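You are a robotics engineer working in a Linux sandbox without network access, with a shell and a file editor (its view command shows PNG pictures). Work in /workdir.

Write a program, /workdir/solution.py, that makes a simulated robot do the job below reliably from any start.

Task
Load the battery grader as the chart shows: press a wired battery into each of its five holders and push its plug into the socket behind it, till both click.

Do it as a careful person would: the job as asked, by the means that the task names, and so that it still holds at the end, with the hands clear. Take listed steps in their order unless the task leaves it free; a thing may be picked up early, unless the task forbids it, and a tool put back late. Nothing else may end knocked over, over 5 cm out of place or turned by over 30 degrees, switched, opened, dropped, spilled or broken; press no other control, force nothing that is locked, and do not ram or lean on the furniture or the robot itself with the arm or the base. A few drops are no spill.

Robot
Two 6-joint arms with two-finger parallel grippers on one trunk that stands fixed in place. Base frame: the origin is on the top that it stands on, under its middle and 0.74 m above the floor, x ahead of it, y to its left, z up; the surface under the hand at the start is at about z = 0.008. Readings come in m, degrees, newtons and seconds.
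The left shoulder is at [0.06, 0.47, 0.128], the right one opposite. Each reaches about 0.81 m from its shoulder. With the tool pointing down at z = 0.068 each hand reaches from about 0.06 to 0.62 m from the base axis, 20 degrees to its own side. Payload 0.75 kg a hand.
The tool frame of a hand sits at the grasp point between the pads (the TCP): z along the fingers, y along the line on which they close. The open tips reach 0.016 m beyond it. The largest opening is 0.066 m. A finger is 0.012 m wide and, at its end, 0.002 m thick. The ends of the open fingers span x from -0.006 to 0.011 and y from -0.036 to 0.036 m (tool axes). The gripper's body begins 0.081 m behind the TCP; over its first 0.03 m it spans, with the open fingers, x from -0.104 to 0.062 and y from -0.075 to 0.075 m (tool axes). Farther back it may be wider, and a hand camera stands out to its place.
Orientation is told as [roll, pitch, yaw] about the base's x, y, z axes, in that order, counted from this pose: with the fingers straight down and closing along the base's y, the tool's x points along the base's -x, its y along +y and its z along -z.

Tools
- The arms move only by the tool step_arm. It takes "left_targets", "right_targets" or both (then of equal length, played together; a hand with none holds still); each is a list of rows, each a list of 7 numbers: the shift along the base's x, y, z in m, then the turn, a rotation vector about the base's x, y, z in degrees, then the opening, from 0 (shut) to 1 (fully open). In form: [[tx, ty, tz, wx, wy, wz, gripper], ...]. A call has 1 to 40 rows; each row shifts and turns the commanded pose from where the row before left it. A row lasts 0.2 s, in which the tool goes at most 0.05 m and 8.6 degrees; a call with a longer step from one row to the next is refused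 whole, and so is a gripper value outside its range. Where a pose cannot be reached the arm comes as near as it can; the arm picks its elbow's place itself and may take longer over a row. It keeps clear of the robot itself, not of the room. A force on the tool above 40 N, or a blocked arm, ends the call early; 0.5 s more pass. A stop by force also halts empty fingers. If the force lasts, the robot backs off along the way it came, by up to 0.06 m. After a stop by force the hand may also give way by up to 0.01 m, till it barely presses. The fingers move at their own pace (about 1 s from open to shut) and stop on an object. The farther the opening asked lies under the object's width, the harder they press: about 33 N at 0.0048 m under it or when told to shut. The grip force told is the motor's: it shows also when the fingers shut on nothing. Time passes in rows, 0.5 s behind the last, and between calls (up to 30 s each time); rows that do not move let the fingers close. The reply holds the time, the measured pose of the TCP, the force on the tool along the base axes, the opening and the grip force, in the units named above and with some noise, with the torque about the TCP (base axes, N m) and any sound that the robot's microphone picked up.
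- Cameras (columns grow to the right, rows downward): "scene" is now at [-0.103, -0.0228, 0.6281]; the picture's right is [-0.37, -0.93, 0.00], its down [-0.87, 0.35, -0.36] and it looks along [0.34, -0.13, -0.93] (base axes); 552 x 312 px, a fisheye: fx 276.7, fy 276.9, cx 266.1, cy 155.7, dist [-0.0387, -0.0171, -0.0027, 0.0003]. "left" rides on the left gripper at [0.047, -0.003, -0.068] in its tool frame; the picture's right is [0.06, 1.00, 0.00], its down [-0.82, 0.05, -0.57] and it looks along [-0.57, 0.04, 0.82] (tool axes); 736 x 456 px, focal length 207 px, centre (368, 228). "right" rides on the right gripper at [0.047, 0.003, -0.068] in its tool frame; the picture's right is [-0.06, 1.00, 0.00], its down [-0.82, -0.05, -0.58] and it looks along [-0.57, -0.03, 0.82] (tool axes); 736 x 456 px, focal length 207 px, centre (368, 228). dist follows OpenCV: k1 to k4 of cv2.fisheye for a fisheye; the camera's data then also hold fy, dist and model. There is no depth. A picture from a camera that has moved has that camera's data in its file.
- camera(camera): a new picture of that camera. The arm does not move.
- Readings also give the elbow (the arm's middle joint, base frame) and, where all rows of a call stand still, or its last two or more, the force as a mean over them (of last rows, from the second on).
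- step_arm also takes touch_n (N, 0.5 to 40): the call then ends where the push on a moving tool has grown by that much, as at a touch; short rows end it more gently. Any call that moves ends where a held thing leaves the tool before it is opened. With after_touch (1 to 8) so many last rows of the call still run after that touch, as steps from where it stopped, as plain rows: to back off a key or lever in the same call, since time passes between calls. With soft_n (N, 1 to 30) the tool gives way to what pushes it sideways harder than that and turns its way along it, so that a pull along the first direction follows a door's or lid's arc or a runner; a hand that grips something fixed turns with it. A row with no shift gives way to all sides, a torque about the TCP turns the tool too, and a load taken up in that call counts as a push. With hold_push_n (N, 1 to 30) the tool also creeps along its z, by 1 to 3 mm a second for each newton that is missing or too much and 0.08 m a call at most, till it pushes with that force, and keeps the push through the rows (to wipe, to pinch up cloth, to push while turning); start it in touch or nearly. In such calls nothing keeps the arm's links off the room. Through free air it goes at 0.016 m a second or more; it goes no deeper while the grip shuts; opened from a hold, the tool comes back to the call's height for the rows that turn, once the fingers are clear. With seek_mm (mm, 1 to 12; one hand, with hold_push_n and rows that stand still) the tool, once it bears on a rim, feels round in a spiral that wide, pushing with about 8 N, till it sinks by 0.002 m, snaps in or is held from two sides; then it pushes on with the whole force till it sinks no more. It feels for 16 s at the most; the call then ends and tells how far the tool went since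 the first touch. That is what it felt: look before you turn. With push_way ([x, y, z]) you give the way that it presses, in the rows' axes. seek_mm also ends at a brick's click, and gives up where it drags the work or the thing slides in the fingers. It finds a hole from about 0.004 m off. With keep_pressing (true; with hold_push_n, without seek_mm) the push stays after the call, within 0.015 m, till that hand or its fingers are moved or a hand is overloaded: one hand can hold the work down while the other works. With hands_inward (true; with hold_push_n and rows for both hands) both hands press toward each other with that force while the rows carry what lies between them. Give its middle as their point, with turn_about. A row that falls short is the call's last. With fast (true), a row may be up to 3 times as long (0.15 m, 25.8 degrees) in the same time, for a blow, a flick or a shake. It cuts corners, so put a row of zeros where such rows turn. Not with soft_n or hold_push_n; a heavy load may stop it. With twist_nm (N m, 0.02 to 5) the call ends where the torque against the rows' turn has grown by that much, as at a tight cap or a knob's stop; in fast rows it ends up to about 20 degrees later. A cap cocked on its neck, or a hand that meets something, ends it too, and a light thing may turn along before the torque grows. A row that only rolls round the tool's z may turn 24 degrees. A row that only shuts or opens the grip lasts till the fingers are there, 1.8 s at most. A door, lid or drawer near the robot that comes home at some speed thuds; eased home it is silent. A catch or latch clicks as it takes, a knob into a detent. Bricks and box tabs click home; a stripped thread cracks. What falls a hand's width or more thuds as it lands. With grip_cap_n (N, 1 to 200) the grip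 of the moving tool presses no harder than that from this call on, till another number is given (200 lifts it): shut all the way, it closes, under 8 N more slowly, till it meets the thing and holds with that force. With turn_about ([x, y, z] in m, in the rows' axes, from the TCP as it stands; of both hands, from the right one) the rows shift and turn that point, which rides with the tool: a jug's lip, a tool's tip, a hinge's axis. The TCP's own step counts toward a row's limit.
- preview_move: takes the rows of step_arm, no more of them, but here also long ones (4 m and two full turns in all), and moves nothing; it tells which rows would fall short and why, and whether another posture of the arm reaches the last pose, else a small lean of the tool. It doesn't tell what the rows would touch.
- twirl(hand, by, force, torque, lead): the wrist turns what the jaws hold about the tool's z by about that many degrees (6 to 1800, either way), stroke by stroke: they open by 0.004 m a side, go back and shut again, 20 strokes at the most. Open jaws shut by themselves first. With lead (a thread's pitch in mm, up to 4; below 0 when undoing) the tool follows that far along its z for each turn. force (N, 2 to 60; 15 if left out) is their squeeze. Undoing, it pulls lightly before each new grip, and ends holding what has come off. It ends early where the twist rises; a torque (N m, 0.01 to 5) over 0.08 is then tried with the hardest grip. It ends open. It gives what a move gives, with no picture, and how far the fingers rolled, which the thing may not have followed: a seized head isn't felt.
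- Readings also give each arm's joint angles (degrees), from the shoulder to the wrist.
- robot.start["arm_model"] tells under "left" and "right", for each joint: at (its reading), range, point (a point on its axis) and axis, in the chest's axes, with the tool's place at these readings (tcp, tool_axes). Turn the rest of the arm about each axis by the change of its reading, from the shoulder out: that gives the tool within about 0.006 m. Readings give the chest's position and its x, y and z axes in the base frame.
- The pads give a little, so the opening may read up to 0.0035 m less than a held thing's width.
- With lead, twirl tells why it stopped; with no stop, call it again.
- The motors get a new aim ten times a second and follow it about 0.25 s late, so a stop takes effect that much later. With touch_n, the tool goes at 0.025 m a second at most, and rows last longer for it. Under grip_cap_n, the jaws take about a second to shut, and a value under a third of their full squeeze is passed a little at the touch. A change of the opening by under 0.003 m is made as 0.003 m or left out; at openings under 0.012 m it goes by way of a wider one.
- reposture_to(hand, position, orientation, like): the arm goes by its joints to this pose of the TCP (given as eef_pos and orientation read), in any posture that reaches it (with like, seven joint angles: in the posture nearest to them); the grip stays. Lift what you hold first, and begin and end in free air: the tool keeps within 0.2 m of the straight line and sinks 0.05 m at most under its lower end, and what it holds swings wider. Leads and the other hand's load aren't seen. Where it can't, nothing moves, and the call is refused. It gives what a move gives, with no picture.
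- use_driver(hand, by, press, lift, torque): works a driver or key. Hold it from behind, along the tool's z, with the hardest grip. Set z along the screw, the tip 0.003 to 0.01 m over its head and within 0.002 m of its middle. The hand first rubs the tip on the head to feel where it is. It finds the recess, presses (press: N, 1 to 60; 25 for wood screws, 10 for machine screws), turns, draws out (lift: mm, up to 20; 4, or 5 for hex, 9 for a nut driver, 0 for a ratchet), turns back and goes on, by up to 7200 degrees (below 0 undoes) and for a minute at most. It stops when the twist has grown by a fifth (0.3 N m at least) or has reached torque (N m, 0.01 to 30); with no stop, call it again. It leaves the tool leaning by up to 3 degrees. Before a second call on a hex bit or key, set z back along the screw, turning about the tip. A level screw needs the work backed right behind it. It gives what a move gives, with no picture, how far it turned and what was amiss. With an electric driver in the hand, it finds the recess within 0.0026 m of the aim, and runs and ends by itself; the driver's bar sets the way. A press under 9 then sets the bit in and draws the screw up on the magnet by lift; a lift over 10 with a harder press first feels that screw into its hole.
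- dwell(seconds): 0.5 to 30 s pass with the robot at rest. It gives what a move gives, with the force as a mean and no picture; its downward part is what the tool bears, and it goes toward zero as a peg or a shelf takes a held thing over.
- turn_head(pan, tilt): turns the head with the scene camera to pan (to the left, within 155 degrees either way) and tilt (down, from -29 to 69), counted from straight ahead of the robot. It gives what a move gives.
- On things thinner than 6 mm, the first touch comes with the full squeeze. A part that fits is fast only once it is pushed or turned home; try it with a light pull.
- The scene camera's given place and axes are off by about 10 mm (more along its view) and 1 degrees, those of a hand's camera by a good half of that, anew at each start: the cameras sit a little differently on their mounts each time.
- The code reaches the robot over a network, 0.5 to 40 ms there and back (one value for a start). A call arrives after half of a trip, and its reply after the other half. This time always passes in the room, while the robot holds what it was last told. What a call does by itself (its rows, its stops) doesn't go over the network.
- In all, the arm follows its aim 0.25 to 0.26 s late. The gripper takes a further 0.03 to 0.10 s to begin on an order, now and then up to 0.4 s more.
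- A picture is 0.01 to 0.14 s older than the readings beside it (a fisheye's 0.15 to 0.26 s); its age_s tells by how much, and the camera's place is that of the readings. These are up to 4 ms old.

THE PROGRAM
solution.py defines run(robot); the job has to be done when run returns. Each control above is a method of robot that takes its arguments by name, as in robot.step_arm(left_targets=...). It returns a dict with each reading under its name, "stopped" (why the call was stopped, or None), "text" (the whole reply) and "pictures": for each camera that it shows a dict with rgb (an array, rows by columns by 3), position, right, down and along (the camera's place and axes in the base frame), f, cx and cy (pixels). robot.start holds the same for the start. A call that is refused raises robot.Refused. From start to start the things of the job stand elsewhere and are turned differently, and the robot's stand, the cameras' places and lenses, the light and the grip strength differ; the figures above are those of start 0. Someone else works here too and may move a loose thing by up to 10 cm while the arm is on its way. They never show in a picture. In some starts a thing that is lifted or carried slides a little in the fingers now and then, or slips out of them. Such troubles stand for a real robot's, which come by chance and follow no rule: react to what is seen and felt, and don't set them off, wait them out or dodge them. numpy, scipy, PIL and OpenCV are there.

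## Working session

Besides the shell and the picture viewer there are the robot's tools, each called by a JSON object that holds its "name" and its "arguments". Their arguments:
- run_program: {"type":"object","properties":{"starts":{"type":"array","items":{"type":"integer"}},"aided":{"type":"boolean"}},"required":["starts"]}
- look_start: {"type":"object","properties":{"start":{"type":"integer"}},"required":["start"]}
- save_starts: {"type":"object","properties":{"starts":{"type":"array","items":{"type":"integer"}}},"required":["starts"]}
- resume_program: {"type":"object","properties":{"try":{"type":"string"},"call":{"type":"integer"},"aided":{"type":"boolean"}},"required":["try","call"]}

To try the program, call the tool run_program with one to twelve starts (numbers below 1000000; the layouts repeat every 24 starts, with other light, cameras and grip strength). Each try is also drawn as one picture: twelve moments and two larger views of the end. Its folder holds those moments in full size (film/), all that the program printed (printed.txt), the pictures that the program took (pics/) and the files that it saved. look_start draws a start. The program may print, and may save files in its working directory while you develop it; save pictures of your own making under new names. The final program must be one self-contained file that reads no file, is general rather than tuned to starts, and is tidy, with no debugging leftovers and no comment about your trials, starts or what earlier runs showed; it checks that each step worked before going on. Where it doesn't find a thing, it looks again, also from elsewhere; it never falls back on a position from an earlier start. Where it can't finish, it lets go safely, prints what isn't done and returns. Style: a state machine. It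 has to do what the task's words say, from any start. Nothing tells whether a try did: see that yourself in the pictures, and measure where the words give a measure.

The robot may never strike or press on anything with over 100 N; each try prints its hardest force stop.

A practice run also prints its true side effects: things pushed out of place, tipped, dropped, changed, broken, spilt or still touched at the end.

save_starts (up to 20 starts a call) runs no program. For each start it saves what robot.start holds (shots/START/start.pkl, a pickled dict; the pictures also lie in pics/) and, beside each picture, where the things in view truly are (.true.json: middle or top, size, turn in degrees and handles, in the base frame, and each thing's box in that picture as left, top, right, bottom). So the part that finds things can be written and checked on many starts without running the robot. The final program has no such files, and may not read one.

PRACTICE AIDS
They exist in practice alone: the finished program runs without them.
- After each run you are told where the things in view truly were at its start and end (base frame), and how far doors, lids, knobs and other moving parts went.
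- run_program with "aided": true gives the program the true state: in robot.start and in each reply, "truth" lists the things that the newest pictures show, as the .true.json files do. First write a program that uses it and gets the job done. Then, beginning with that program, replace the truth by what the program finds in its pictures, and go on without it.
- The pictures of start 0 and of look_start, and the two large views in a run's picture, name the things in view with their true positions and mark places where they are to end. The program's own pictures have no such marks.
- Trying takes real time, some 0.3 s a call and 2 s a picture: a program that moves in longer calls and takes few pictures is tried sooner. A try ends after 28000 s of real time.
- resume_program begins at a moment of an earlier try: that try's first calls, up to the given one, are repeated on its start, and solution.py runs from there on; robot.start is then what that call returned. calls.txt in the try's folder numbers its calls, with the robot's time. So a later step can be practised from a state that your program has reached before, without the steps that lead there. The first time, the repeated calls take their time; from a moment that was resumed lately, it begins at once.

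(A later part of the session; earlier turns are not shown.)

{"name": "run_program", "arguments": {"starts": [720012,720013,720014,720015,720016,720017,720018,720019]}}

```text
start 720012: the program ran to its end; ended at 1042 s after 991 calls; force stops 1, the hardest at 40 N; side effects: none; picture: runs/084_start720012/film.png
truly, at the start (base frame, m): red battery lead middle [0.242, 0.383, 0.003]; wired battery middle [0.15, 0.343, 0.009], turned -70.0 degrees; white lead plug middle [0.319, 0.404, 0.004], turned -70.0 degrees; red battery lead middle [0.366, 0.315, 0.003]; wired battery middle [0.267, 0.325, 0.009], turned -90.0 degrees; white lead plug middle [0.446, 0.324, 0.004], turned -90.0 degrees; red battery lead middle [0.417, 0.21, 0.003]; wired battery middle [0.318, 0.196, 0.009], turned -86.0 degrees; white lead plug middle [0.497, 0.207, 0.004], turned -86.0 degrees; red battery lead middle [0.286, -0.234, 0.004]; wired battery middle [0.274, -0.222, 0.01], turned 45.0 degrees; white lead plug middle [0.356, -0.257, 0.004], turned -63.0 degrees; red battery lead middle [0.294, -0.392, 0.003]; wired battery middle [0.205, -0.438, 0.009], turned -68.0 degrees; white lead plug middle [0.371, -0.371, 0.004], turned -68.0 degrees; loading chart middle [0.66, -0.034, 0.133], turned -90.0 degrees
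truly, at the end (base frame, m): red battery lead middle [0.402, 0.118, 0.021]; wired battery middle [0.33, 0.102, 0.021], turned -90.0 degrees; white lead plug middle [0.45, 0.102, 0.034], turned -90.0 degrees; red battery lead middle [0.405, 0.021, 0.022]; wired battery middle [0.329, 0.036, 0.021], turned -90.0 degrees; white lead plug middle [0.45, 0.036, 0.034], turned -90.0 degrees; red battery lead middle [0.401, -0.013, 0.022]; wired battery middle [0.33, -0.03, 0.021], turned -90.0 degrees; white lead plug middle [0.449, -0.03, 0.034], turned -90.0 degrees; red battery lead middle [0.396, -0.142, 0.039]; wired battery middle [0.33, -0.162, 0.022], turned 90.0 degrees; white lead plug middle [0.45, -0.162, 0.034], turned -90.0 degrees; red battery lead middle [0.405, -0.082, 0.021]; wired battery middle [0.329, -0.096, 0.021], turned -90.0 degrees; white lead plug middle [0.45, -0.096, 0.034], turned -90.0 degrees
PICK_PLUG: the plug is no longer where it was
TOUCH_PANEL: the fingers hold the plug too near to its nose

start 720013: the program ran to its end; ended at 1084 s after 1020 calls; force stops 0; side effects: none; picture: runs/084_start720013/film.png
truly, at the start (base frame, m): red battery lead middle [0.325, 0.328, 0.003]; wired battery middle [0.227, 0.312, 0.009], turned -85.0 degrees; white lead plug middle [0.405, 0.328, 0.004], turned -85.0 degrees; red battery lead middle [0.262, 0.194, 0.004]; wired battery middle [0.258, 0.17, 0.009], turned 101.0 degrees; white lead plug middle [0.301, 0.232, 0.005], turned -83.0 degrees; red battery lead middle [0.246, 0.161, 0.021]; wired battery middle [0.185, 0.209, 0.009], turned -148.0 degrees; white lead plug middle [0.308, 0.154, 0.005], turned -113.0 degrees; red battery lead middle [0.25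, -0.311, 0.003]; wired battery middle [0.153, -0.287, 0.009], turned -99.0 degrees; white lead plug middle [0.331, -0.314, 0.004], turned -99.0 degrees; red battery lead middle [0.302, -0.426, 0.003]; wired battery middle [0.213, -0.472, 0.009], turned -67.0 degrees; white lead plug middle [0.379, -0.403, 0.004], turned -67.0 degrees; loading chart middle [0.604, -0.106, 0.133], turned -90.0 degrees
truly, at the end (base frame, m): red battery lead middle [0.355, -0.065, 0.021]; wired battery middle [0.28, -0.08, 0.021], turned -90.0 degrees; white lead plug middle [0.4, -0.08, 0.034], turned -90.0 degrees; red battery lead middle [0.346, -0.035, 0.027]; wired battery middle [0.281, -0.014, 0.021], turned -90.0 degrees; white lead plug middle [0.4, -0.014, 0.034], turned -90.0 degrees; red battery lead middle [0.348, 0.046, 0.042]; wired battery middle [0.28, 0.052, 0.021], turned -90.0 degrees; white lead plug middle [0.4, 0.052, 0.034], turned -90.0 degrees; red battery lead middle [0.351, -0.164, 0.022]; wired battery middle [0.28, -0.146, 0.021], turned -90.0 degrees; white lead plug middle [0.4, -0.146, 0.034], turned -90.0 degrees; red battery lead middle [0.355, -0.198, 0.021]; wired battery middle [0.279, -0.212, 0.021], turned -90.0 degrees; white lead plug middle [0.4, -0.212, 0.034], turned -90.0 degrees
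FETCH: there is no room for the fingers at the lead
TOUCH_PANEL: the plug does not get to the panel
TOUCH_PANEL: the fingers hold the plug too near to its nose

start 720014: the program ran to its end; ended at 879 s after 835 calls; force stops 0; side effects: none; picture: runs/084_start720014/film.png
truly, at the start (base frame, m): red battery lead middle [0.306, 0.42, 0.003]; wired battery middle [0.23, 0.389, 0.009], turned -75.0 degrees; white lead plug middle [0.36, 0.391, 0.004], turned -119.0 degrees; red battery lead middle [0.206, 0.241, 0.003]; wired battery middle [0.108, 0.261, 0.009], turned -96.0 degrees; white lead plug middle [0.287, 0.242, 0.005], turned -97.0 degrees; red battery lead middle [0.304, 0.235, 0.005]; wired battery middle [0.229, 0.239, 0.011], turned -102.0 degrees; white lead plug middle [0.36, 0.237, 0.004], turned -69.0 degrees; red battery lead middle [0.301, -0.339, 0.003]; wired battery middle [0.215, -0.288, 0.009], turned -115.0 degrees; white lead plug middle [0.377, -0.365, 0.004], turned -115.0 degrees; red battery lead middle [0.29, -0.453, 0.003]; wired battery middle [0.204, -0.503, 0.009], turned -65.0 degrees; white lead plug middle [0.366, -0.426, 0.004], turned -65.0 degrees; loading chart middle [0.601, -0.126, 0.133], turned -90.0 degrees
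truly, at the end (base frame, m): red battery lead middle [0.351, 0.005, 0.025]; wired battery middle [0.28, -0.014, 0.021], turned -90.0 degrees; white lead plug middle [0.4, -0.014, 0.034], turned -90.0 degrees; red battery lead middle [0.354, -0.096, 0.021]; wired battery middle [0.28, -0.08, 0.021], turned -90.0 degrees; white lead plug middle [0.4, -0.08, 0.034], turned -90.0 degrees; red battery lead middle [0.351, 0.062, 0.023]; wired battery middle [0.28, 0.052, 0.021], turned -90.0 degrees; white lead plug middle [0.4, 0.052, 0.034], turned -90.0 degrees; red battery lead middle [0.351, -0.164, 0.023]; wired battery middle [0.281, -0.146, 0.021], turned -90.0 degrees; white lead plug middle [0.4, -0.146, 0.034], turned -90.0 degrees; red battery lead middle [0.355, -0.198, 0.021]; wired battery middle [0.279, -0.212, 0.021], turned -90.0 degrees; white lead plug middle [0.4, -0.212, 0.034], turned -90.0 degrees

start 720015: the program ran to its end; ended at 756 s after 732 calls; force stops 0; side effects: none; picture: runs/084_start720015/film.png
truly, at the start (base frame, m): red battery lead middle [0.178, 0.278, 0.003]; wired battery middle [0.09, 0.23, 0.009], turned -66.0 degrees; white lead plug middle [0.254, 0.304, 0.004], turned -66.0 degrees; red battery lead middle [0.326, 0.229, 0.003]; wired battery middle [0.226, 0.236, 0.009], turned -89.0 degrees; white lead plug middle [0.405, 0.24, 0.004], turned -89.0 degrees; red battery lead middle [0.294, 0.202, 0.003]; wired battery middle [0.195, 0.189, 0.009], turned -87.0 degrees; white lead plug middle [0.374, 0.199, 0.004], turned -87.0 degrees; red battery lead middle [0.238, -0.347, 0.003]; wired battery middle [0.142, -0.318, 0.009], turned -102.0 degrees; white lead plug middle [0.317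, -0.354, 0.004], turned -102.0 degrees; red battery lead middle [0.434, -0.427, 0.003]; wired battery middle [0.336, -0.405, 0.009], turned -108.0 degrees; white lead plug middle [0.507, -0.46, 0.004], turned -108.0 degrees; loading chart middle [0.61, -0.115, 0.133], turned -93.0 degrees
truly, at the end (base frame, m): red battery lead middle [0.351, 0.003, 0.022]; wired battery middle [0.28, -0.014, 0.021], turned -90.0 degrees; white lead plug middle [0.4, -0.014, 0.034], turned -90.0 degrees; red battery lead middle [0.355, 0.037, 0.021]; wired battery middle [0.279, 0.052, 0.021], turned -90.0 degrees; white lead plug middle [0.4, 0.052, 0.034], turned -90.0 degrees; red battery lead middle [0.351, -0.063, 0.021]; wired battery middle [0.28, -0.08, 0.021], turned -90.0 degrees; white lead plug middle [0.4, -0.08, 0.034], turned -91.0 degrees; red battery lead middle [0.351, -0.164, 0.022]; wired battery middle [0.279, -0.146, 0.021], turned -90.0 degrees; white lead plug middle [0.4, -0.146, 0.034], turned -90.0 degrees; red battery lead middle [0.355, -0.197, 0.021]; wired battery middle [0.28, -0.212, 0.021], turned -90.0 degrees; white lead plug middle [0.4, -0.212, 0.034], turned -90.0 degrees

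start 720016: the program ran to its end; ended at 1433 s after 1308 calls; force stops 0; side effects: none; picture: runs/084_start720016/film.png
truly, at the start (base frame, m): red battery lead middle [0.248, 0.295, 0.003]; wired battery middle [0.153, 0.265, 0.009], turned -76.0 degrees; white lead plug middle [0.327, 0.308, 0.004], turned -76.0 degrees; red battery lead middle [0.454, 0.193, 0.003]; wired battery middle [0.372, 0.251, 0.009], turned -120.0 degrees; white lead plug middle [0.528, 0.161, 0.004], turned -120.0 degrees; red battery lead middle [0.284, 0.21, 0.006]; wired battery middle [0.235, 0.209, 0.009], turned 10.0 degrees; white lead plug middle [0.35, 0.161, 0.004], turned -116.0 degrees; red battery lead middle [0.331, -0.328, 0.003]; wired battery middle [0.231, -0.318, 0.009], turned -91.0 degrees; white lead plug middle [0.411, -0.32, 0.004], turned -91.0 degrees; red battery lead middle [0.332, -0.438, 0.003]; wired battery middle [0.232, -0.445, 0.009], turned -91.0 degrees; white lead plug middle [0.412, -0.449, 0.004], turned -91.0 degrees; loading chart middle [0.653, -0.101, 0.133], turned -90.0 degrees
truly, at the end (base frame, m): red battery lead middle [0.401, 0.002, 0.022]; wired battery middle [0.329, -0.014, 0.021], turned -90.0 degrees; white lead plug middle [0.45, -0.014, 0.034], turned -90.0 degrees; red battery lead middle [0.403, -0.096, 0.021]; wired battery middle [0.329, -0.08, 0.021], turned -90.0 degrees; white lead plug middle [0.45, -0.08, 0.034], turned -90.0 degrees; red battery lead middle [0.393, 0.051, 0.039]; wired battery middle [0.331, 0.052, 0.021], turned 90.0 degrees; white lead plug middle [0.45, 0.052, 0.034], turned -90.0 degrees; red battery lead middle [0.401, -0.164, 0.022]; wired battery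 middle [0.329, -0.146, 0.021], turned -90.0 degrees; white lead plug middle [0.45, -0.146, 0.034], turned -90.0 degrees; red battery lead middle [0.404, -0.197, 0.021]; wired battery middle [0.329, -0.212, 0.021], turned -90.0 degrees; white lead plug middle [0.45, -0.212, 0.034], turned -90.0 degrees
PICK_PLUG: the fingers do not get around it
PICK_PLUG: the fingers do not get around it

start 720017: the program ran to its end; ended at 960 s after 908 calls; force stops 0; side effects: none; picture: runs/084_start720017/film.png
truly, at the start (base frame, m): red battery lead middle [0.23, 0.396, 0.003]; wired battery middle [0.151, 0.334, 0.009], turned -56.0 degrees; white lead plug middle [0.299, 0.435, 0.004], turned -56.0 degrees; red battery lead middle [0.302, 0.229, 0.003]; wired battery middle [0.208, 0.264, 0.009], turned -115.0 degrees; white lead plug middle [0.37, 0.188, 0.004], turned -115.0 degrees; red battery lead middle [0.356, 0.278, 0.022]; wired battery middle [0.279, 0.289, 0.009], turned -102.0 degrees; white lead plug middle [0.41, 0.29, 0.004], turned -98.0 degrees; red battery lead middle [0.281, -0.309, 0.003]; wired battery middle [0.18, -0.314, 0.009], turned -82.0 degrees; white lead plug middle [0.358, -0.288, 0.004], turned -82.0 degrees; red battery lead middle [0.41, -0.414, 0.003]; wired battery middle [0.309, -0.412, 0.009], turned -96.0 degrees; white lead plug middle [0.488, -0.431, 0.004], turned -96.0 degrees; loading chart middle [0.671, 0.082, 0.133], turned -91.0 degrees
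truly, at the end (base frame, m): red battery lead middle [0.402, 0.052, 0.022]; wired battery middle [0.331, 0.036, 0.021], turned -90.0 degrees; white lead plug middle [0.45, 0.036, 0.034], turned -90.0 degrees; red battery lead middle [0.401, -0.013, 0.023]; wired battery middle [0.329, -0.03, 0.021], turned -90.0 degrees; white lead plug middle [0.45, -0.03, 0.034], turned -90.0 degrees; red battery lead middle [0.397, 0.097, 0.044]; wired battery middle [0.331, 0.102, 0.022], turned -90.0 degrees; white lead plug middle [0.45, 0.102, 0.034], turned -90.0 degrees; red battery lead middle [0.401, -0.114, 0.022]; wired battery middle [0.33, -0.096, 0.021], turned -90.0 degrees; white lead plug middle [0.45, -0.096, 0.034], turned -90.0 degrees; red battery lead middle [0.406, -0.148, 0.021]; wired battery middle [0.33, -0.162, 0.021], turned -90.0 degrees; white lead plug middle [0.45, -0.162, 0.034], turned -90.0 degrees
PICK_PLUG: the plug is no longer where it was
PICK_PLUG: the plug is no longer where it was

start 720018: the program ran to its end; ended at 851 s after 814 calls; force stops 0; side effects: none; picture: runs/084_start720018/film.png
truly, at the start (base frame, m): red battery lead middle [0.262, 0.335, 0.003]; wired battery middle [0.17, 0.297, 0.009], turned -72.0 degrees; white lead plug middle [0.34, 0.353, 0.004], turned -72.0 degrees; red battery lead middle [0.364, 0.223, 0.003]; wired battery middle [0.271, 0.259, 0.009], turned -106.0 degrees; white lead plug middle [0.444, 0.211, 0.004], turned -106.0 degrees; red battery lead middle [0.368, 0.23, 0.004]; wired battery middle [0.286, 0.172, 0.009], turned -59.0 degrees; white lead plug middle [0.441, 0.264, 0.004], turned -59.0 degrees; red battery lead middle [0.206, -0.335, 0.003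]; wired battery middle [0.107, -0.317, 0.009], turned -95.0 degrees; white lead plug middle [0.286, -0.332, 0.004], turned -95.0 degrees; red battery lead middle [0.355, -0.434, 0.003]; wired battery middle [0.258, -0.459, 0.009], turned -80.0 degrees; white lead plug middle [0.435, -0.429, 0.004], turned -80.0 degrees; loading chart middle [0.614, -0.143, 0.133], turned -92.0 degrees
truly, at the end (base frame, m): red battery lead middle [0.351, 0.068, 0.021]; wired battery middle [0.28, 0.052, 0.021], turned -90.0 degrees; white lead plug middle [0.4, 0.052, 0.034], turned -90.0 degrees; red battery lead middle [0.356, -0.029, 0.021]; wired battery middle [0.281, -0.014, 0.021], turned -90.0 degrees; white lead plug middle [0.4, -0.014, 0.034], turned -90.0 degrees; red battery lead middle [0.351, -0.063, 0.021]; wired battery middle [0.279, -0.08, 0.021], turned -90.0 degrees; white lead plug middle [0.4, -0.08, 0.034], turned -90.0 degrees; red battery lead middle [0.351, -0.164, 0.023]; wired battery middle [0.28, -0.146, 0.021], turned -90.0 degrees; white lead plug middle [0.4, -0.146, 0.034], turned -90.0 degrees; red battery lead middle [0.355, -0.197, 0.021]; wired battery middle [0.279, -0.212, 0.021], turned -90.0 degrees; white lead plug middle [0.4, -0.212, 0.034], turned -90.0 degrees; lanyard box middle [0.65, 0.66, 0.038], turned -92.0 degrees

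start 720019: the program ran to its end; ended at 795 s after 772 calls; force stops 0; side effects: none; picture: runs/084_start720019/film.png
truly, at the start (base frame, m): red battery lead middle [0.414, 0.379, 0.003]; wired battery middle [0.322, 0.339, 0.009], turned -71.0 degrees; white lead plug middle [0.491, 0.399, 0.004], turned -71.0 degrees; red battery lead middle [0.315, 0.269, 0.003]; wired battery middle [0.215, 0.274, 0.009], turned -87.0 degrees; white lead plug middle [0.394, 0.283, 0.004], turned -87.0 degrees; red battery lead middle [0.336, 0.162, 0.003]; wired battery middle [0.242, 0.129, 0.009], turned -75.0 degrees; white lead plug middle [0.415, 0.174, 0.004], turned -75.0 degrees; red battery lead middle [0.188, -0.323, 0.003]; wired battery middle [0.092, -0.295, 0.009], turned -101.0 degrees; white lead plug middle [0.268, -0.329, 0.004], turned -101.0 degrees; red battery lead middle [0.359, -0.356, 0.003]; wired battery middle [0.276, -0.411, 0.009], turned -61.0 degrees; white lead plug middle [0.433, -0.325, 0.004], turned -61.0 degrees; loading chart middle [0.61, -0.07, 0.133], turned -90.0 degrees
truly, at the end (base frame, m): red battery lead middle [0.351, 0.068, 0.021]; wired battery middle [0.278, 0.052, 0.021], turned -90.0 degrees; white lead plug middle [0.4, 0.052, 0.034], turned -90.0 degrees; red battery lead middle [0.355, -0.029, 0.021]; wired battery middle [0.28, -0.014, 0.021], turned -90.0 degrees; white lead plug middle [0.4, -0.014, 0.034], turned -90.0 degrees; red battery lead middle [0.351, -0.063, 0.022]; wired battery middle [0.279, -0.08, 0.021], turned -90.0 degrees; white lead plug middle [0.4, -0.08, 0.034], turned -90.0 degrees; red battery lead middle [0.352, -0.164, 0.021]; wired battery middle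 [0.281, -0.146, 0.021], turned -90.0 degrees; white lead plug middle [0.4, -0.146, 0.034], turned -90.0 degrees; red battery lead middle [0.354, -0.198, 0.021]; wired battery middle [0.279, -0.212, 0.021], turned -90.0 degrees; white lead plug middle [0.4, -0.212, 0.034], turned -90.0 degrees; lanyard box middle [0.65, 0.66, 0.038], turned -92.0 degrees
```

{"name": "run_program", "arguments": {"starts": [720020,720021,720022,720023,720024,720025,720026,720027]}}

```text
start 720020: the program ran to its end; ended at 843 s after 792 calls; force stops 0; side effects: none; picture: runs/085_start720020/film.png
truly, at the start (base frame, m): red battery lead middle [0.405, 0.294, 0.003]; wired battery middle [0.306, 0.309, 0.009], turned -103.0 degrees; white lead plug middle [0.481, 0.269, 0.004], turned -103.0 degrees; red battery lead middle [0.202, 0.114, 0.003]; wired battery middle [0.102, 0.12, 0.009], turned -88.0 degrees; white lead plug middle [0.281, 0.126, 0.004], turned -88.0 degrees; red battery lead middle [0.298, 0.242, 0.003]; wired battery middle [0.23, 0.239, 0.009], turned -120.0 degrees; white lead plug middle [0.36, 0.238, 0.004], turned -86.0 degrees; red battery lead middle [0.348, -0.39, 0.003]; wired battery middle [0.251, -0.367, 0.009], turned -98.0 degrees; white lead plug middle [0.428, -0.392, 0.004], turned -98.0 degrees; red battery lead middle [0.28, -0.382, 0.008]; wired battery middle [0.185, -0.386, 0.009], turned -122.0 degrees; white lead plug middle [0.359, -0.357, 0.004], turned -90.0 degrees; loading chart middle [0.614, -0.073, 0.133], turned -89.0 degrees
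truly, at the end (base frame, m): red battery lead middle [0.351, 0.002, 0.021]; wired battery middle [0.279, -0.014, 0.021], turned -90.0 degrees; white lead plug middle [0.4, -0.014, 0.034], turned -90.0 degrees; red battery lead middle [0.355, -0.095, 0.021]; wired battery middle [0.281, -0.08, 0.021], turned -90.0 degrees; white lead plug middle [0.4, -0.08, 0.034], turned -90.0 degrees; red battery lead middle [0.35, 0.072, 0.026]; wired battery middle [0.281, 0.052, 0.021], turned -90.0 degrees; white lead plug middle [0.4, 0.052, 0.034], turned -90.0 degrees; red battery lead middle [0.351, -0.164, 0.024]; wired battery middle [0.28, -0.146, 0.021], turned -90.0 degrees; white lead plug middle [0.4, -0.146, 0.034], turned -90.0 degrees; red battery lead middle [0.349, -0.201, 0.024]; wired battery middle [0.28, -0.212, 0.021], turned -90.0 degrees; white lead plug middle [0.4, -0.212, 0.034], turned -90.0 degrees; lanyard box middle [0.65, 0.66, 0.038], turned -92.0 degrees

start 720021: the program ran to its end; ended at 812 s after 809 calls; force stops 1, the hardest at 42 N; side effects: none; picture: runs/085_start720021/film.png
truly, at the start (base frame, m): red battery lead middle [0.039, 0.303, 0.003]; wired battery middle [-0.055, 0.268, 0.009], turned -74.0 degrees; white lead plug middle [0.118, 0.318, 0.004], turned -74.0 degrees; red battery lead middle [0.113, 0.309, 0.003]; wired battery middle [0.02, 0.347, 0.009], turned -107.0 degrees; white lead plug middle [0.192, 0.296, 0.004], turned -107.0 degrees; wired battery middle [-0.016, 0.163, 0.009], turned -72.0 degrees; red battery lead middle [0.068, -0.219, 0.003]; wired battery middle [-0.02, -0.171, 0.009], turned -114.0 degrees; white lead plug middle [0.145, -0.243, 0.004], turned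 -114.0 degrees; red battery lead middle [0.126, -0.265, 0.003]; wired battery middle [0.027, -0.26, 0.009], turned -88.0 degrees; white lead plug middle [0.206, -0.255, 0.004], turned -88.0 degrees; loading chart middle [0.453, -0.012, 0.133], turned -90.0 degrees
truly, at the end (base frame, m): red battery lead middle [0.203, 0.118, 0.021]; wired battery middle [0.131, 0.102, 0.022], turned -90.0 degrees; white lead plug middle [0.25, 0.102, 0.034], turned -90.0 degrees; red battery lead middle [0.204, 0.02, 0.02]; wired battery middle [0.131, 0.036, 0.021], turned -90.0 degrees; white lead plug middle [0.25, 0.036, 0.034], turned -90.0 degrees; red battery lead middle [0.201, -0.012, 0.023]; wired battery middle [0.131, -0.03, 0.021], turned -90.0 degrees; white lead plug middle [0.25, -0.03, 0.034], turned -90.0 degrees; red battery lead middle [0.201, -0.114, 0.022]; wired battery middle [0.129, -0.096, 0.021], turned -90.0 degrees; white lead plug middle [0.25, -0.096, 0.034], turned -90.0 degrees; red battery lead middle [0.202, -0.178, 0.021]; wired battery middle [0.131, -0.162, 0.021], turned -90.0 degrees; white lead plug middle [0.25, -0.162, 0.034], turned -90.0 degrees; lanyard box middle [0.5, 0.71, 0.038], turned -92.0 degrees

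start 720022: the program ran to its end; ended at 789 s after 761 calls; force stops 0; side effects: none; picture: runs/085_start720022/film.png
truly, at the start (base frame, m): red battery lead middle [0.292, 0.378, 0.003]; wired battery middle [0.193, 0.387, 0.009], turned -99.0 degrees; white lead plug middle [0.37, 0.358, 0.004], turned -99.0 degrees; red battery lead middle [0.391, 0.299, 0.003]; wired battery middle [0.293, 0.279, 0.009], turned -73.0 degrees; white lead plug middle [0.464, 0.331, 0.004], turned -73.0 degrees; red battery lead middle [0.254, 0.195, 0.003]; wired battery middle [0.16, 0.161, 0.009], turned -75.0 degrees; white lead plug middle [0.333, 0.207, 0.004], turned -75.0 degrees; red battery lead middle [0.294, -0.312, 0.003]; wired battery middle [0.194, -0.315, 0.009], turned -83.0 degrees; white lead plug middle [0.372, -0.293, 0.004], turned -83.0 degrees; red battery lead middle [0.354, -0.291, 0.007]; wired battery middle [0.28, -0.306, 0.011], turned -48.0 degrees; white lead plug middle [0.41, -0.309, 0.004], turned -60.0 degrees; loading chart middle [0.658, -0.048, 0.133], turned -91.0 degrees
truly, at the end (base frame, m): red battery lead middle [0.4, 0.118, 0.022]; wired battery middle [0.329, 0.102, 0.021], turned -90.0 degrees; white lead plug middle [0.45, 0.102, 0.034], turned -90.0 degrees; red battery lead middle [0.404, 0.021, 0.021]; wired battery middle [0.329, 0.036, 0.021], turned -90.0 degrees; white lead plug middle [0.45, 0.036, 0.034], turned -90.0 degrees; red battery lead middle [0.401, -0.013, 0.022]; wired battery middle [0.329, -0.03, 0.021], turned -90.0 degrees; white lead plug middle [0.45, -0.03, 0.034], turned -90.0 degrees; red battery lead middle [0.401, -0.114, 0.022]; wired battery middle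 [0.33, -0.096, 0.021], turned -90.0 degrees; white lead plug middle [0.45, -0.096, 0.034], turned -90.0 degrees; red battery lead middle [0.409, -0.156, 0.024]; wired battery middle [0.331, -0.162, 0.021], turned -90.0 degrees; white lead plug middle [0.45, -0.162, 0.034], turned -90.0 degrees

start 720023: the program ran to its end; ended at 874 s after 857 calls; force stops 0; side effects: none; picture: runs/085_start720023/film.png
truly, at the start (base frame, m): red battery lead middle [0.484, 0.322, 0.003]; wired battery middle [0.385, 0.34, 0.009], turned -104.0 degrees; white lead plug middle [0.559, 0.296, 0.004], turned -104.0 degrees; red battery lead middle [0.418, 0.192, 0.004]; wired battery middle [0.321, 0.219, 0.009], turned -110.0 degrees; white lead plug middle [0.489, 0.156, 0.004], turned -110.0 degrees; red battery lead middle [0.471, 0.211, 0.003]; wired battery middle [0.387, 0.156, 0.009], turned -62.0 degrees; white lead plug middle [0.545, 0.241, 0.004], turned -62.0 degrees; red battery lead middle [0.294, -0.286, 0.003]; wired battery middle [0.197, -0.261, 0.009], turned -99.0 degrees; white lead plug middle [0.374, -0.289, 0.004], turned -99.0 degrees; red battery lead middle [0.364, -0.429, 0.003]; wired battery middle [0.264, -0.433, 0.009], turned -92.0 degrees; white lead plug middle [0.443, -0.441, 0.004], turned -92.0 degrees; loading chart middle [0.655, -0.092, 0.133], turned -89.0 degrees
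truly, at the end (base frame, m): red battery lead middle [0.401, 0.002, 0.021]; wired battery middle [0.329, -0.014, 0.021], turned -90.0 degrees; white lead plug middle [0.45, -0.014, 0.034], turned -90.0 degrees; red battery lead middle [0.398, 0.066, 0.033]; wired battery middle [0.329, 0.052, 0.022], turned -90.0 degrees; white lead plug middle [0.45, 0.052, 0.034], turned -90.0 degrees; red battery lead middle [0.401, -0.063, 0.021]; wired battery middle [0.33, -0.08, 0.021], turned -90.0 degrees; white lead plug middle [0.45, -0.08, 0.034], turned -90.0 degrees; red battery lead middle [0.401, -0.164, 0.021]; wired battery middle [0.33, -0.146, 0.021], turned -90.0 degrees; white lead plug middle [0.45, -0.146, 0.034], turned -90.0 degrees; red battery lead middle [0.406, -0.198, 0.022]; wired battery middle [0.331, -0.212, 0.021], turned -90.0 degrees; white lead plug middle [0.449, -0.212, 0.034], turned -90.0 degrees
PRESS_CELL: the battery did not click into its holder

start 720024: the program ran to its end; ended at 839 s after 812 calls; force stops 0; side effects: none; picture: runs/085_start720024/film.png
truly, at the start (base frame, m): red battery lead middle [0.414, 0.308, 0.003]; wired battery middle [0.315, 0.32, 0.009], turned -101.0 degrees; red battery lead middle [0.394, 0.239, 0.003]; wired battery middle [0.296, 0.263, 0.009], turned -99.0 degrees; white lead plug middle [0.474, 0.236, 0.004], turned -99.0 degrees; red battery lead middle [0.24, 0.18, 0.003]; wired battery middle [0.147, 0.142, 0.009], turned -72.0 degrees; white lead plug middle [0.318, 0.197, 0.004], turned -72.0 degrees; red battery lead middle [0.465, -0.386, 0.003]; wired battery middle [0.364, -0.386, 0.009], turned -85.0 degrees; red battery lead middle [0.284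, -0.376, 0.003]; wired battery middle [0.197, -0.326, 0.009], turned -125.0 degrees; white lead plug middle [0.344, -0.429, 0.004], turned -125.0 degrees; loading chart middle [0.658, -0.058, 0.133], turned -88.0 degrees
truly, at the end (base frame, m): red battery lead middle [0.401, 0.068, 0.021]; wired battery middle [0.33, 0.052, 0.021], turned -90.0 degrees; white lead plug middle [0.45, 0.052, 0.034], turned -90.0 degrees; red battery lead middle [0.405, -0.029, 0.022]; wired battery middle [0.33, -0.014, 0.021], turned -90.0 degrees; white lead plug middle [0.45, -0.014, 0.034], turned -90.0 degrees; red battery lead middle [0.401, -0.063, 0.022]; wired battery middle [0.33, -0.08, 0.021], turned -90.0 degrees; white lead plug middle [0.45, -0.08, 0.034], turned -90.0 degrees; red battery lead middle [0.401, -0.23, 0.021]; wired battery middle [0.329, -0.212, 0.021], turned -90.0 degrees; white lead plug middle [0.45, -0.212, 0.034], turned -90.0 degrees; red battery lead middle [0.406, -0.131, 0.021]; wired battery middle [0.33, -0.146, 0.021], turned -90.0 degrees; white lead plug middle [0.45, -0.146, 0.034], turned -90.0 degrees
PRESS_CELL: the battery does not get over its holder

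start 720025: the program ran to its end; ended at 859 s after 793 calls; force stops 0; side effects: none; picture: runs/085_start720025/film.png
truly, at the start (base frame, m): red battery lead middle [0.389, 0.429, 0.003]; wired battery middle [0.289, 0.429, 0.009], turned -94.0 degrees; white lead plug middle [0.468, 0.416, 0.004], turned -94.0 degrees; red battery lead middle [0.316, 0.286, 0.003]; wired battery middle [0.22, 0.314, 0.009], turned -101.0 degrees; white lead plug middle [0.396, 0.279, 0.004], turned -101.0 degrees; red battery lead middle [0.411, 0.225, 0.003]; wired battery middle [0.312, 0.21, 0.009], turned -86.0 degrees; white lead plug middle [0.491, 0.223, 0.004], turned -86.0 degrees; red battery lead middle [0.284, -0.231, 0.008]; wired battery middle [0.274, -0.221, 0.009], turned 53.0 degrees; white lead plug middle [0.359, -0.251, 0.004], turned -95.0 degrees; red battery lead middle [0.306, -0.394, 0.003]; wired battery middle [0.22, -0.444, 0.009], turned -65.0 degrees; white lead plug middle [0.382, -0.368, 0.004], turned -65.0 degrees; loading chart middle [0.656, -0.015, 0.133], turned -89.0 degrees
truly, at the end (base frame, m): red battery lead middle [0.401, 0.118, 0.021]; wired battery middle [0.329, 0.102, 0.021], turned -90.0 degrees; white lead plug middle [0.45, 0.102, 0.034], turned -90.0 degrees; red battery lead middle [0.405, 0.021, 0.021]; wired battery middle [0.33, 0.036, 0.021], turned -90.0 degrees; white lead plug middle [0.45, 0.036, 0.034], turned -90.0 degrees; red battery lead middle [0.401, -0.013, 0.021]; wired battery middle [0.33, -0.03, 0.021], turned -90.0 degrees; white lead plug middle [0.45, -0.03, 0.034], turned -90.0 degrees; red battery lead middle [0.4, -0.149, 0.02]; wired battery middle [0.33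, -0.162, 0.021], turned -90.0 degrees; white lead plug middle [0.45, -0.162, 0.034], turned -90.0 degrees; red battery lead middle [0.405, -0.082, 0.021]; wired battery middle [0.329, -0.096, 0.021], turned -90.0 degrees; white lead plug middle [0.45, -0.096, 0.034], turned -90.0 degrees
PICK_PLUG: the fingers do not have it by its sides

start 720026: the program ran to its end; ended at 899 s after 858 calls; force stops 0; side effects: none; picture: runs/085_start720026/film.png
truly, at the start (base frame, m): red battery lead middle [0.308, 0.378, 0.003]; wired battery middle [0.208, 0.382, 0.009], turned -96.0 degrees; white lead plug middle [0.387, 0.362, 0.004], turned -96.0 degrees; red battery lead middle [0.3, 0.28, 0.003]; wired battery middle [0.206, 0.317, 0.009], turned -106.0 degrees; white lead plug middle [0.379, 0.267, 0.004], turned -106.0 degrees; red battery lead middle [0.369, 0.23, 0.003]; wired battery middle [0.27, 0.245, 0.009], turned -103.0 degrees; white lead plug middle [0.445, 0.204, 0.004], turned -103.0 degrees; red battery lead middle [0.284, -0.257, 0.006]; wired battery middle [0.229, -0.251, 0.009], turned -8.0 degrees; white lead plug middle [0.349, -0.302, 0.004], turned -80.0 degrees; red battery lead middle [0.435, -0.415, 0.003]; wired battery middle [0.336, -0.43, 0.009], turned -86.0 degrees; loading chart middle [0.669, -0.025, 0.133], turned -89.0 degrees
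truly, at the end (base frame, m): red battery lead middle [0.401, 0.119, 0.021]; wired battery middle [0.33, 0.102, 0.021], turned -90.0 degrees; white lead plug middle [0.45, 0.102, 0.034], turned -90.0 degrees; red battery lead middle [0.404, 0.021, 0.022]; wired battery middle [0.328, 0.036, 0.021], turned -90.0 degrees; white lead plug middle [0.45, 0.036, 0.034], turned -90.0 degrees; red battery lead middle [0.4, -0.012, 0.022]; wired battery middle [0.329, -0.03, 0.021], turned -90.0 degrees; white lead plug middle [0.45, -0.03, 0.034], turned -90.0 degrees; red battery lead middle [0.398, -0.168, 0.025]; wired battery middle [0.331, -0.162, 0.022], turned -90.0 degrees; white lead plug middle [0.45, -0.162, 0.034], turned -90.0 degrees; red battery lead middle [0.405, -0.081, 0.021]; wired battery middle [0.33, -0.096, 0.021], turned -90.0 degrees; white lead plug middle [0.45, -0.096, 0.034], turned -90.0 degrees

start 720027: the program ran to its end; ended at 808 s after 786 calls; force stops 0; side effects: none; picture: runs/085_start720027/film.png
truly, at the start (base frame, m): red battery lead middle [0.471, 0.33, 0.003]; wired battery middle [0.38, 0.371, 0.009], turned -118.0 degrees; white lead plug middle [0.538, 0.287, 0.004], turned -118.0 degrees; red battery lead middle [0.402, 0.257, 0.004]; wired battery middle [0.307, 0.29, 0.009], turned -103.0 degrees; white lead plug middle [0.482, 0.248, 0.004], turned -103.0 degrees; red battery lead middle [0.359, 0.248, 0.003]; wired battery middle [0.266, 0.212, 0.009], turned -73.0 degrees; white lead plug middle [0.438, 0.263, 0.004], turned -73.0 degrees; red battery lead middle [0.424, -0.305, 0.003]; wired battery middle [0.337, -0.254, 0.009], turned -115.0 degrees; red battery lead middle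 [0.3, -0.361, 0.003]; wired battery middle [0.207, -0.397, 0.009], turned -74.0 degrees; white lead plug middle [0.379, -0.347, 0.004], turned -74.0 degrees; loading chart middle [0.663, -0.049, 0.133], turned -92.0 degrees
truly, at the end (base frame, m): red battery lead middle [0.402, 0.118, 0.021]; wired battery middle [0.331, 0.102, 0.021], turned -90.0 degrees; white lead plug middle [0.45, 0.102, 0.034], turned -90.0 degrees; red battery lead middle [0.405, -0.045, 0.021]; wired battery middle [0.331, -0.03, 0.021], turned -90.0 degrees; white lead plug middle [0.45, -0.03, 0.034], turned -90.0 degrees; red battery lead middle [0.4, 0.053, 0.022]; wired battery middle [0.329, 0.036, 0.021], turned -90.0 degrees; white lead plug middle [0.45, 0.036, 0.034], turned -90.0 degrees; red battery lead middle [0.401, -0.114, 0.022]; wired battery middle [0.329, -0.096, 0.021], turned -90.0 degrees; white lead plug middle [0.45, -0.096, 0.034], turned -90.0 degrees; red battery lead middle [0.405, -0.148, 0.022]; wired battery middle [0.33, -0.162, 0.021], turned -90.0 degrees; white lead plug middle [0.45, -0.162, 0.034], turned -90.0 degrees
PICK_CELL: the fingers do not get around it
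```

{"name": "run_program", "arguments": {"starts": [720028,720029,720030,720031,720032,720033,720034,720035]}}

```text
start 720028: the program ran to its end; ended at 785 s after 757 calls; force stops 0; side effects: none; picture: runs/086_start720028/film.png
truly, at the start (base frame, m): red battery lead middle [0.411, 0.363, 0.003]; wired battery middle [0.311, 0.349, 0.009], turned -86.0 degrees; red battery lead middle [0.307, 0.304, 0.003]; wired battery middle [0.226, 0.363, 0.009], turned -121.0 degrees; white lead plug middle [0.381, 0.271, 0.004], turned -121.0 degrees; red battery lead middle [0.386, 0.226, 0.003]; wired battery middle [0.289, 0.252, 0.009], turned -109.0 degrees; white lead plug middle [0.459, 0.192, 0.004], turned -109.0 degrees; red battery lead middle [0.212, -0.234, 0.003]; wired battery middle [0.128, -0.178, 0.009], turned -118.0 degrees; white lead plug middle [0.287, -0.263, 0.004], turned -118.0 degrees; red battery lead middle [0.306, -0.376, 0.003]; wired battery middle [0.213, -0.415, 0.009], turned -72.0 degrees; white lead plug middle [0.384, -0.36, 0.004], turned -72.0 degrees; loading chart middle [0.665, -0.045, 0.133], turned -91.0 degrees
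truly, at the end (base frame, m): red battery lead middle [0.401, 0.052, 0.021]; wired battery middle [0.329, 0.036, 0.021], turned -90.0 degrees; white lead plug middle [0.45, 0.036, 0.034], turned -89.0 degrees; red battery lead middle [0.406, 0.087, 0.021]; wired battery middle [0.331, 0.102, 0.021], turned -90.0 degrees; white lead plug middle [0.45, 0.102, 0.034], turned -90.0 degrees; red battery lead middle [0.402, -0.013, 0.021]; wired battery middle [0.331, -0.03, 0.021], turned -90.0 degrees; white lead plug middle [0.45, -0.03, 0.034], turned -90.0 degrees; red battery lead middle [0.401, -0.114, 0.021]; wired battery middle [0.33, -0.096, 0.021], turned -90.0 degrees; white lead plug middle [0.45, -0.096, 0.034], turned -90.0 degrees; red battery lead middle [0.404, -0.147, 0.021]; wired battery middle [0.329, -0.162, 0.021], turned -90.0 degrees; white lead plug middle [0.45, -0.162, 0.034], turned -90.0 degrees
PICK_CELL: the fingers do not get around it

start 720029: the program ran to its end; ended at 59 s after 99 calls; force stops 0; side effects: none; picture: runs/086_start720029/film.png
truly, at the start (base frame, m): red battery lead middle [0.345, 0.331, 0.003]; wired battery middle [0.245, 0.332, 0.009], turned -94.0 degrees; white lead plug middle [0.424, 0.318, 0.004], turned -94.0 degrees; red battery lead middle [0.39, 0.27, 0.003]; wired battery middle [0.29, 0.267, 0.009], turned -83.0 degrees; white lead plug middle [0.468, 0.288, 0.004], turned -83.0 degrees; red battery lead middle [0.307, 0.158, 0.003]; wired battery middle [0.232, 0.091, 0.009], turned -53.0 degrees; white lead plug middle [0.376, 0.199, 0.004], turned -53.0 degrees; red battery lead middle [0.279, -0.335, 0.003]; wired battery middle [0.192, -0.285, 0.009],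 turned -114.0 degrees; white lead plug middle [0.355, -0.36, 0.004], turned -114.0 degrees; red battery lead middle [0.318, -0.431, 0.003]; wired battery middle [0.219, -0.449, 0.009], turned -85.0 degrees; white lead plug middle [0.398, -0.433, 0.004], turned -85.0 degrees; loading chart middle [0.669, -0.08, 0.133], turned -90.0 degrees
truly, at the end (base frame, m): red battery lead middle [0.345, 0.331, 0.003]; wired battery middle [0.245, 0.332, 0.009], turned -94.0 degrees; red battery lead middle [0.39, 0.27, 0.003]; wired battery middle [0.29, 0.267, 0.009], turned -83.0 degrees; red battery lead middle [0.307, 0.158, 0.003]; wired battery middle [0.232, 0.091, 0.009], turned -53.0 degrees; white lead plug middle [0.376, 0.199, 0.004], turned -53.0 degrees; red battery lead middle [0.279, -0.335, 0.003]; wired battery middle [0.192, -0.285, 0.009], turned -114.0 degrees; white lead plug middle [0.355, -0.36, 0.004], turned -114.0 degrees; red battery lead middle [0.318, -0.431, 0.003]; wired battery middle [0.219, -0.449, 0.009], turned -85.0 degrees; white lead plug middle [0.398, -0.433, 0.004], turned -85.0 degrees
CALIBRATE: the left camera does not find the grader
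CALIBRATE: the left camera does not find the grader
CALIBRATE: the left camera does not find the grader
CALIBRATE: the left camera does not find the grader
CALIBRATE: the left camera does not find the grader
CALIBRATE: the left camera does not find the grader
CALIBRATE: the left camera does not find the grader
CALIBRATE: the left camera does not find the grader
CALIBRATE: the left camera does not find the grader
CALIBRATE: the left camera does not find the grader
Not done: CH 1 has no battery.
Not done: CH 2 has no battery.
Not done: CH 3 has no battery.
Not done: CH 4 has no battery.
Not done: CH 5 has no battery.

start 720030: the program ran to its end; ended at 878 s after 847 calls; force stops 0; side effects: none; picture: runs/086_start720030/film.png
truly, at the start (base frame, m): red battery lead middle [0.283, 0.477, 0.003]; wired battery middle [0.195, 0.524, 0.009], turned -122.0 degrees; white lead plug middle [0.346, 0.428, 0.004], turned -122.0 degrees; red battery lead middle [0.26, 0.355, 0.003]; wired battery middle [0.161, 0.365, 0.009], turned -90.0 degrees; white lead plug middle [0.34, 0.364, 0.004], turned -90.0 degrees; red battery lead middle [0.462, 0.345, 0.003]; wired battery middle [0.373, 0.297, 0.009], turned -66.0 degrees; white lead plug middle [0.538, 0.369, 0.004], turned -66.0 degrees; red battery lead middle [0.238, -0.143, 0.003]; wired battery middle [0.151, -0.096, 0.009], turned -121.0 degrees; white lead plug middle [0.306, -0.187, 0.004], turned -121.0 degrees; red battery lead middle [0.328, -0.214, 0.005]; wired battery middle [0.243, -0.16, 0.009], turned -122.0 degrees; white lead plug middle [0.396, -0.254, 0.004], turned -122.0 degrees; loading chart middle [0.668, 0.041, 0.133], turned -91.0 degrees
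truly, at the end (base frame, m): wired battery middle [0.33, 0.202, 0.021], turned -90.0 degrees; white lead plug middle [0.45, 0.202, 0.034], turned -89.0 degrees; red battery lead middle [0.405, 0.122, 0.021]; wired battery middle [0.33, 0.136, 0.021], turned -90.0 degrees; white lead plug middle [0.45, 0.136, 0.034], turned -90.0 degrees; red battery lead middle [0.401, 0.087, 0.022]; wired battery middle [0.33, 0.07, 0.021], turned -90.0 degrees; white lead plug middle [0.45, 0.07, 0.034], turned -90.0 degrees; red battery lead middle [0.401, -0.001, 0.021]; wired battery middle [0.331, 0.004, 0.021], turned -90.0 degrees; white lead plug middle [0.45, 0.004, 0.034], turned -90.0 degrees; red battery lead middle [0.396, -0.069, 0.034]; wired battery middle [0.329, -0.062, 0.021], turned -90.0 degrees; white lead plug middle [0.45, -0.062, 0.034], turned -90.0 degrees

start 720031: the program ran to its end; ended at 883 s after 826 calls; force stops 0; side effects: none; picture: runs/086_start720031/film.png
truly, at the start (base frame, m): red battery lead middle [0.309, 0.29, 0.003]; wired battery middle [0.209, 0.295, 0.009], turned -97.0 degrees; white lead plug middle [0.387, 0.274, 0.004], turned -97.0 degrees; wired battery middle [0.019, 0.219, 0.009], turned -95.0 degrees; red battery lead middle [0.169, 0.16, 0.003]; wired battery middle [0.069, 0.159, 0.009], turned -94.0 degrees; white lead plug middle [0.248, 0.146, 0.004], turned -94.0 degrees; red battery lead middle [0.128, -0.301, 0.003]; wired battery middle [0.123, -0.273, 0.009], turned 95.0 degrees; white lead plug middle [0.208, -0.302, 0.004], turned -79.0 degrees; red battery lead middle [0.328, -0.385, 0.003]; wired battery middle [0.228, -0.4, 0.009], turned -86.0 degrees; white lead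 plug middle [0.408, -0.389, 0.004], turned -86.0 degrees; loading chart middle [0.506, -0.09, 0.133], turned -91.0 degrees
truly, at the end (base frame, m): red battery lead middle [0.252, 0.068, 0.021]; wired battery middle [0.18, 0.052, 0.021], turned -90.0 degrees; white lead plug middle [0.3, 0.052, 0.034], turned -90.0 degrees; red battery lead middle [0.255, -0.029, 0.021]; wired battery middle [0.18, -0.014, 0.021], turned -90.0 degrees; white lead plug middle [0.3, -0.014, 0.034], turned -90.0 degrees; red battery lead middle [0.251, -0.062, 0.022]; wired battery middle [0.181, -0.08, 0.021], turned -90.0 degrees; white lead plug middle [0.3, -0.08, 0.034], turned -90.0 degrees; red battery lead middle [0.243, -0.194, 0.022]; wired battery middle [0.18, -0.212, 0.021], turned -90.0 degrees; white lead plug middle [0.3, -0.212, 0.034], turned -90.0 degrees; red battery lead middle [0.254, -0.131, 0.021]; wired battery middle [0.179, -0.146, 0.021], turned -90.0 degrees; white lead plug middle [0.3, -0.146, 0.034], turned -90.0 degrees; lanyard box middle [0.55, 0.66, 0.038], turned -92.0 degrees

start 720032: the program ran to its end; ended at 756 s after 734 calls; force stops 0; side effects: none; picture: runs/086_start720032/film.png
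truly, at the start (base frame, m): red battery lead middle [0.379, 0.392, 0.003]; wired battery middle [0.285, 0.358, 0.009], turned -74.0 degrees; white lead plug middle [0.457, 0.407, 0.004], turned -74.0 degrees; red battery lead middle [0.314, 0.286, 0.003]; wired battery middle [0.215, 0.271, 0.009], turned -76.0 degrees; white lead plug middle [0.39, 0.315, 0.004], turned -76.0 degrees; red battery lead middle [0.265, 0.227, 0.003]; wired battery middle [0.165, 0.226, 0.009], turned -94.0 degrees; white lead plug middle [0.344, 0.213, 0.004], turned -94.0 degrees; red battery lead middle [0.418, -0.305, 0.003]; wired battery middle [0.321, -0.28, 0.009], turned -99.0 degrees; white lead plug middle [0.498, -0.308, 0.004], turned -99.0 degrees; red battery lead middle [0.262, -0.299, 0.003]; wired battery middle [0.169, -0.274, 0.009], turned -116.0 degrees; white lead plug middle [0.328, -0.338, 0.004], turned -119.0 degrees; loading chart middle [0.614, -0.048, 0.133], turned -91.0 degrees
truly, at the end (base frame, m): red battery lead middle [0.351, 0.118, 0.021]; wired battery middle [0.279, 0.102, 0.021], turned -90.0 degrees; white lead plug middle [0.4, 0.102, 0.034], turned -90.0 degrees; red battery lead middle [0.356, 0.021, 0.021]; wired battery middle [0.281, 0.036, 0.021], turned -90.0 degrees; white lead plug middle [0.4, 0.036, 0.034], turned -90.0 degrees; red battery lead middle [0.351, -0.013, 0.022]; wired battery middle [0.28, -0.03, 0.021], turned -90.0 degrees; white lead plug middle [0.4, -0.03, 0.034], turned -90.0 degrees; red battery lead middle [0.351, -0.18, 0.022]; wired battery middle [0.279, -0.162, 0.021], turned -90.0 degrees; white lead plug middle [0.4, -0.162, 0.034], turned -91.0 degrees; red battery lead middle [0.353, -0.079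, 0.021]; wired battery middle [0.28, -0.096, 0.021], turned -90.0 degrees; white lead plug middle [0.4, -0.096, 0.034], turned -90.0 degrees

start 720033: the program ran to its end; ended at 750 s after 729 calls; force stops 0; side effects: none; picture: runs/086_start720033/film.png
truly, at the start (base frame, m): red battery lead middle [0.38, 0.262, 0.006]; wired battery middle [0.285, 0.301, 0.009], turned -105.0 degrees; white lead plug middle [0.454, 0.225, 0.004], turned -113.0 degrees; red battery lead middle [0.353, 0.264, 0.003]; wired battery middle [0.256, 0.24, 0.009], turned -71.0 degrees; white lead plug middle [0.425, 0.3, 0.004], turned -71.0 degrees; red battery lead middle [0.232, 0.204, 0.005]; wired battery middle [0.175, 0.156, 0.009], turned 8.0 degrees; white lead plug middle [0.315, 0.208, 0.004], turned -85.0 degrees; red battery lead middle [0.21, -0.311, 0.003]; wired battery middle [0.121, -0.265, 0.009], turned -112.0 degrees; white lead plug middle [0.287, -0.332, 0.004], turned -112.0 degrees; red battery lead middle [0.367, -0.399, 0.003]; wired battery middle [0.293, -0.467, 0.009], turned -53.0 degrees; loading chart middle [0.608, -0.043, 0.133], turned -90.0 degrees
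truly, at the end (base frame, m): red battery lead middle [0.345, -0.074, 0.041]; wired battery middle [0.279, -0.08, 0.021], turned -90.0 degrees; white lead plug middle [0.4, -0.08, 0.034], turned -90.0 degrees; red battery lead middle [0.355, -0.029, 0.021]; wired battery middle [0.28, -0.014, 0.021], turned -90.0 degrees; white lead plug middle [0.4, -0.014, 0.034], turned -90.0 degrees; red battery lead middle [0.347, 0.039, 0.022]; wired battery middle [0.279, 0.052, 0.021], turned -90.0 degrees; white lead plug middle [0.399, 0.052, 0.035], turned -92.0 degrees; red battery lead middle [0.352, -0.164, 0.021]; wired battery middle [0.281, -0.146, 0.021], turned -90.0 degrees; white lead plug middle [0.4, -0.146, 0.034], turned -90.0 degrees; red battery lead middle [0.355, -0.198, 0.022]; wired battery middle [0.28, -0.212, 0.021], turned -90.0 degrees; white lead plug middle [0.4, -0.212, 0.034], turned -90.0 degrees

start 720034: the program ran to its end; ended at 892 s after 859 calls; force stops 1, the hardest at 40 N; side effects: none; picture: runs/086_start720034/film.png
truly, at the start (base frame, m): red battery lead middle [0.269, 0.367, 0.003]; wired battery middle [0.169, 0.367, 0.009], turned -94.0 degrees; white lead plug middle [0.348, 0.356, 0.004], turned -94.0 degrees; red battery lead middle [0.274, 0.175, 0.003]; wired battery middle [0.174, 0.182, 0.009], turned -89.0 degrees; white lead plug middle [0.353, 0.186, 0.004], turned -89.0 degrees; red battery lead middle [0.374, 0.22, 0.003]; wired battery middle [0.275, 0.234, 0.009], turned -103.0 degrees; white lead plug middle [0.45, 0.195, 0.004], turned -103.0 degrees; red battery lead middle [0.409, -0.334, 0.006]; wired battery middle [0.311, -0.296, 0.009], turned -114.0 degrees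; white lead plug middle [0.489, -0.36, 0.004], turned -104.0 degrees; red battery lead middle [0.476, -0.387, 0.003]; wired battery middle [0.376, -0.395, 0.009], turned -90.0 degrees; white lead plug middle [0.555, -0.396, 0.004], turned -90.0 degrees; loading chart middle [0.658, 0.003, 0.133], turned -91.0 degrees
truly, at the end (base frame, m): red battery lead middle [0.401, 0.118, 0.021]; wired battery middle [0.329, 0.102, 0.021], turned -90.0 degrees; white lead plug middle [0.45, 0.102, 0.034], turned -89.0 degrees; red battery lead middle [0.405, -0.045, 0.021]; wired battery middle [0.33, -0.03, 0.021], turned -90.0 degrees; white lead plug middle [0.45, -0.03, 0.034], turned -91.0 degrees; red battery lead middle [0.402, 0.053, 0.021]; wired battery middle [0.33, 0.036, 0.021], turned -90.0 degrees; white lead plug middle [0.45, 0.036, 0.034], turned -90.0 degrees; red battery lead middle [0.408, -0.097, 0.024]; wired battery middle [0.331, -0.096, 0.021], turned -90.0 degrees; white lead plug middle [0.45, -0.096, 0.034], turned -91.0 degrees; red battery lead middle [0.405, -0.147, 0.021]; wired battery middle [0.33, -0.162, 0.021], turned -90.0 degrees; white lead plug middle [0.45, -0.162, 0.034], turned -90.0 degrees

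start 720035: the program ran to its end; ended at 1015 s after 961 calls; force stops 0; side effects: none; picture: runs/086_start720035/film.png
truly, at the start (base frame, m): red battery lead middle [0.215, 0.314, 0.003]; wired battery middle [0.116, 0.302, 0.009], turned -87.0 degrees; white lead plug middle [0.295, 0.312, 0.004], turned -87.0 degrees; red battery lead middle [0.219, 0.253, 0.003]; wired battery middle [0.119, 0.265, 0.009], turned -92.0 degrees; white lead plug middle [0.298, 0.259, 0.004], turned -92.0 degrees; red battery lead middle [0.227, 0.168, 0.003]; wired battery middle [0.13, 0.144, 0.009], turned -81.0 degrees; white lead plug middle [0.307, 0.174, 0.004], turned -81.0 degrees; red battery lead middle [0.42, -0.376, 0.003]; wired battery middle [0.344, -0.31, 0.009], turned -125.0 degrees; white lead plug middle [0.49, -0.414, 0.004], turned -125.0 degrees; red battery lead middle [0.261, -0.435, 0.003]; wired battery middle [0.175, -0.383, 0.009], turned -126.0 degrees; white lead plug middle [0.32, -0.488, 0.004], turned -126.0 degrees; loading chart middle [0.617, -0.156, 0.133], turned -92.0 degrees
truly, at the end (base frame, m): red battery lead middle [0.352, 0.068, 0.021]; wired battery middle [0.281, 0.052, 0.021], turned -90.0 degrees; white lead plug middle [0.4, 0.052, 0.034], turned -89.0 degrees; red battery lead middle [0.355, -0.095, 0.021]; wired battery middle [0.281, -0.08, 0.021], turned -90.0 degrees; white lead plug middle [0.4, -0.08, 0.034], turned -90.0 degrees; red battery lead middle [0.352, 0.003, 0.021]; wired battery middle [0.28, -0.014, 0.021], turned -90.0 degrees; white lead plug middle [0.4, -0.014, 0.034], turned -90.0 degrees; red battery lead middle [0.351, -0.164, 0.022]; wired battery middle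 [0.28, -0.146, 0.021], turned -90.0 degrees; white lead plug middle [0.4, -0.146, 0.034], turned -90.0 degrees; red battery lead middle [0.349, -0.23, 0.033]; wired battery middle [0.28, -0.212, 0.022], turned 90.0 degrees; white lead plug middle [0.4, -0.212, 0.034], turned 90.0 degrees
```

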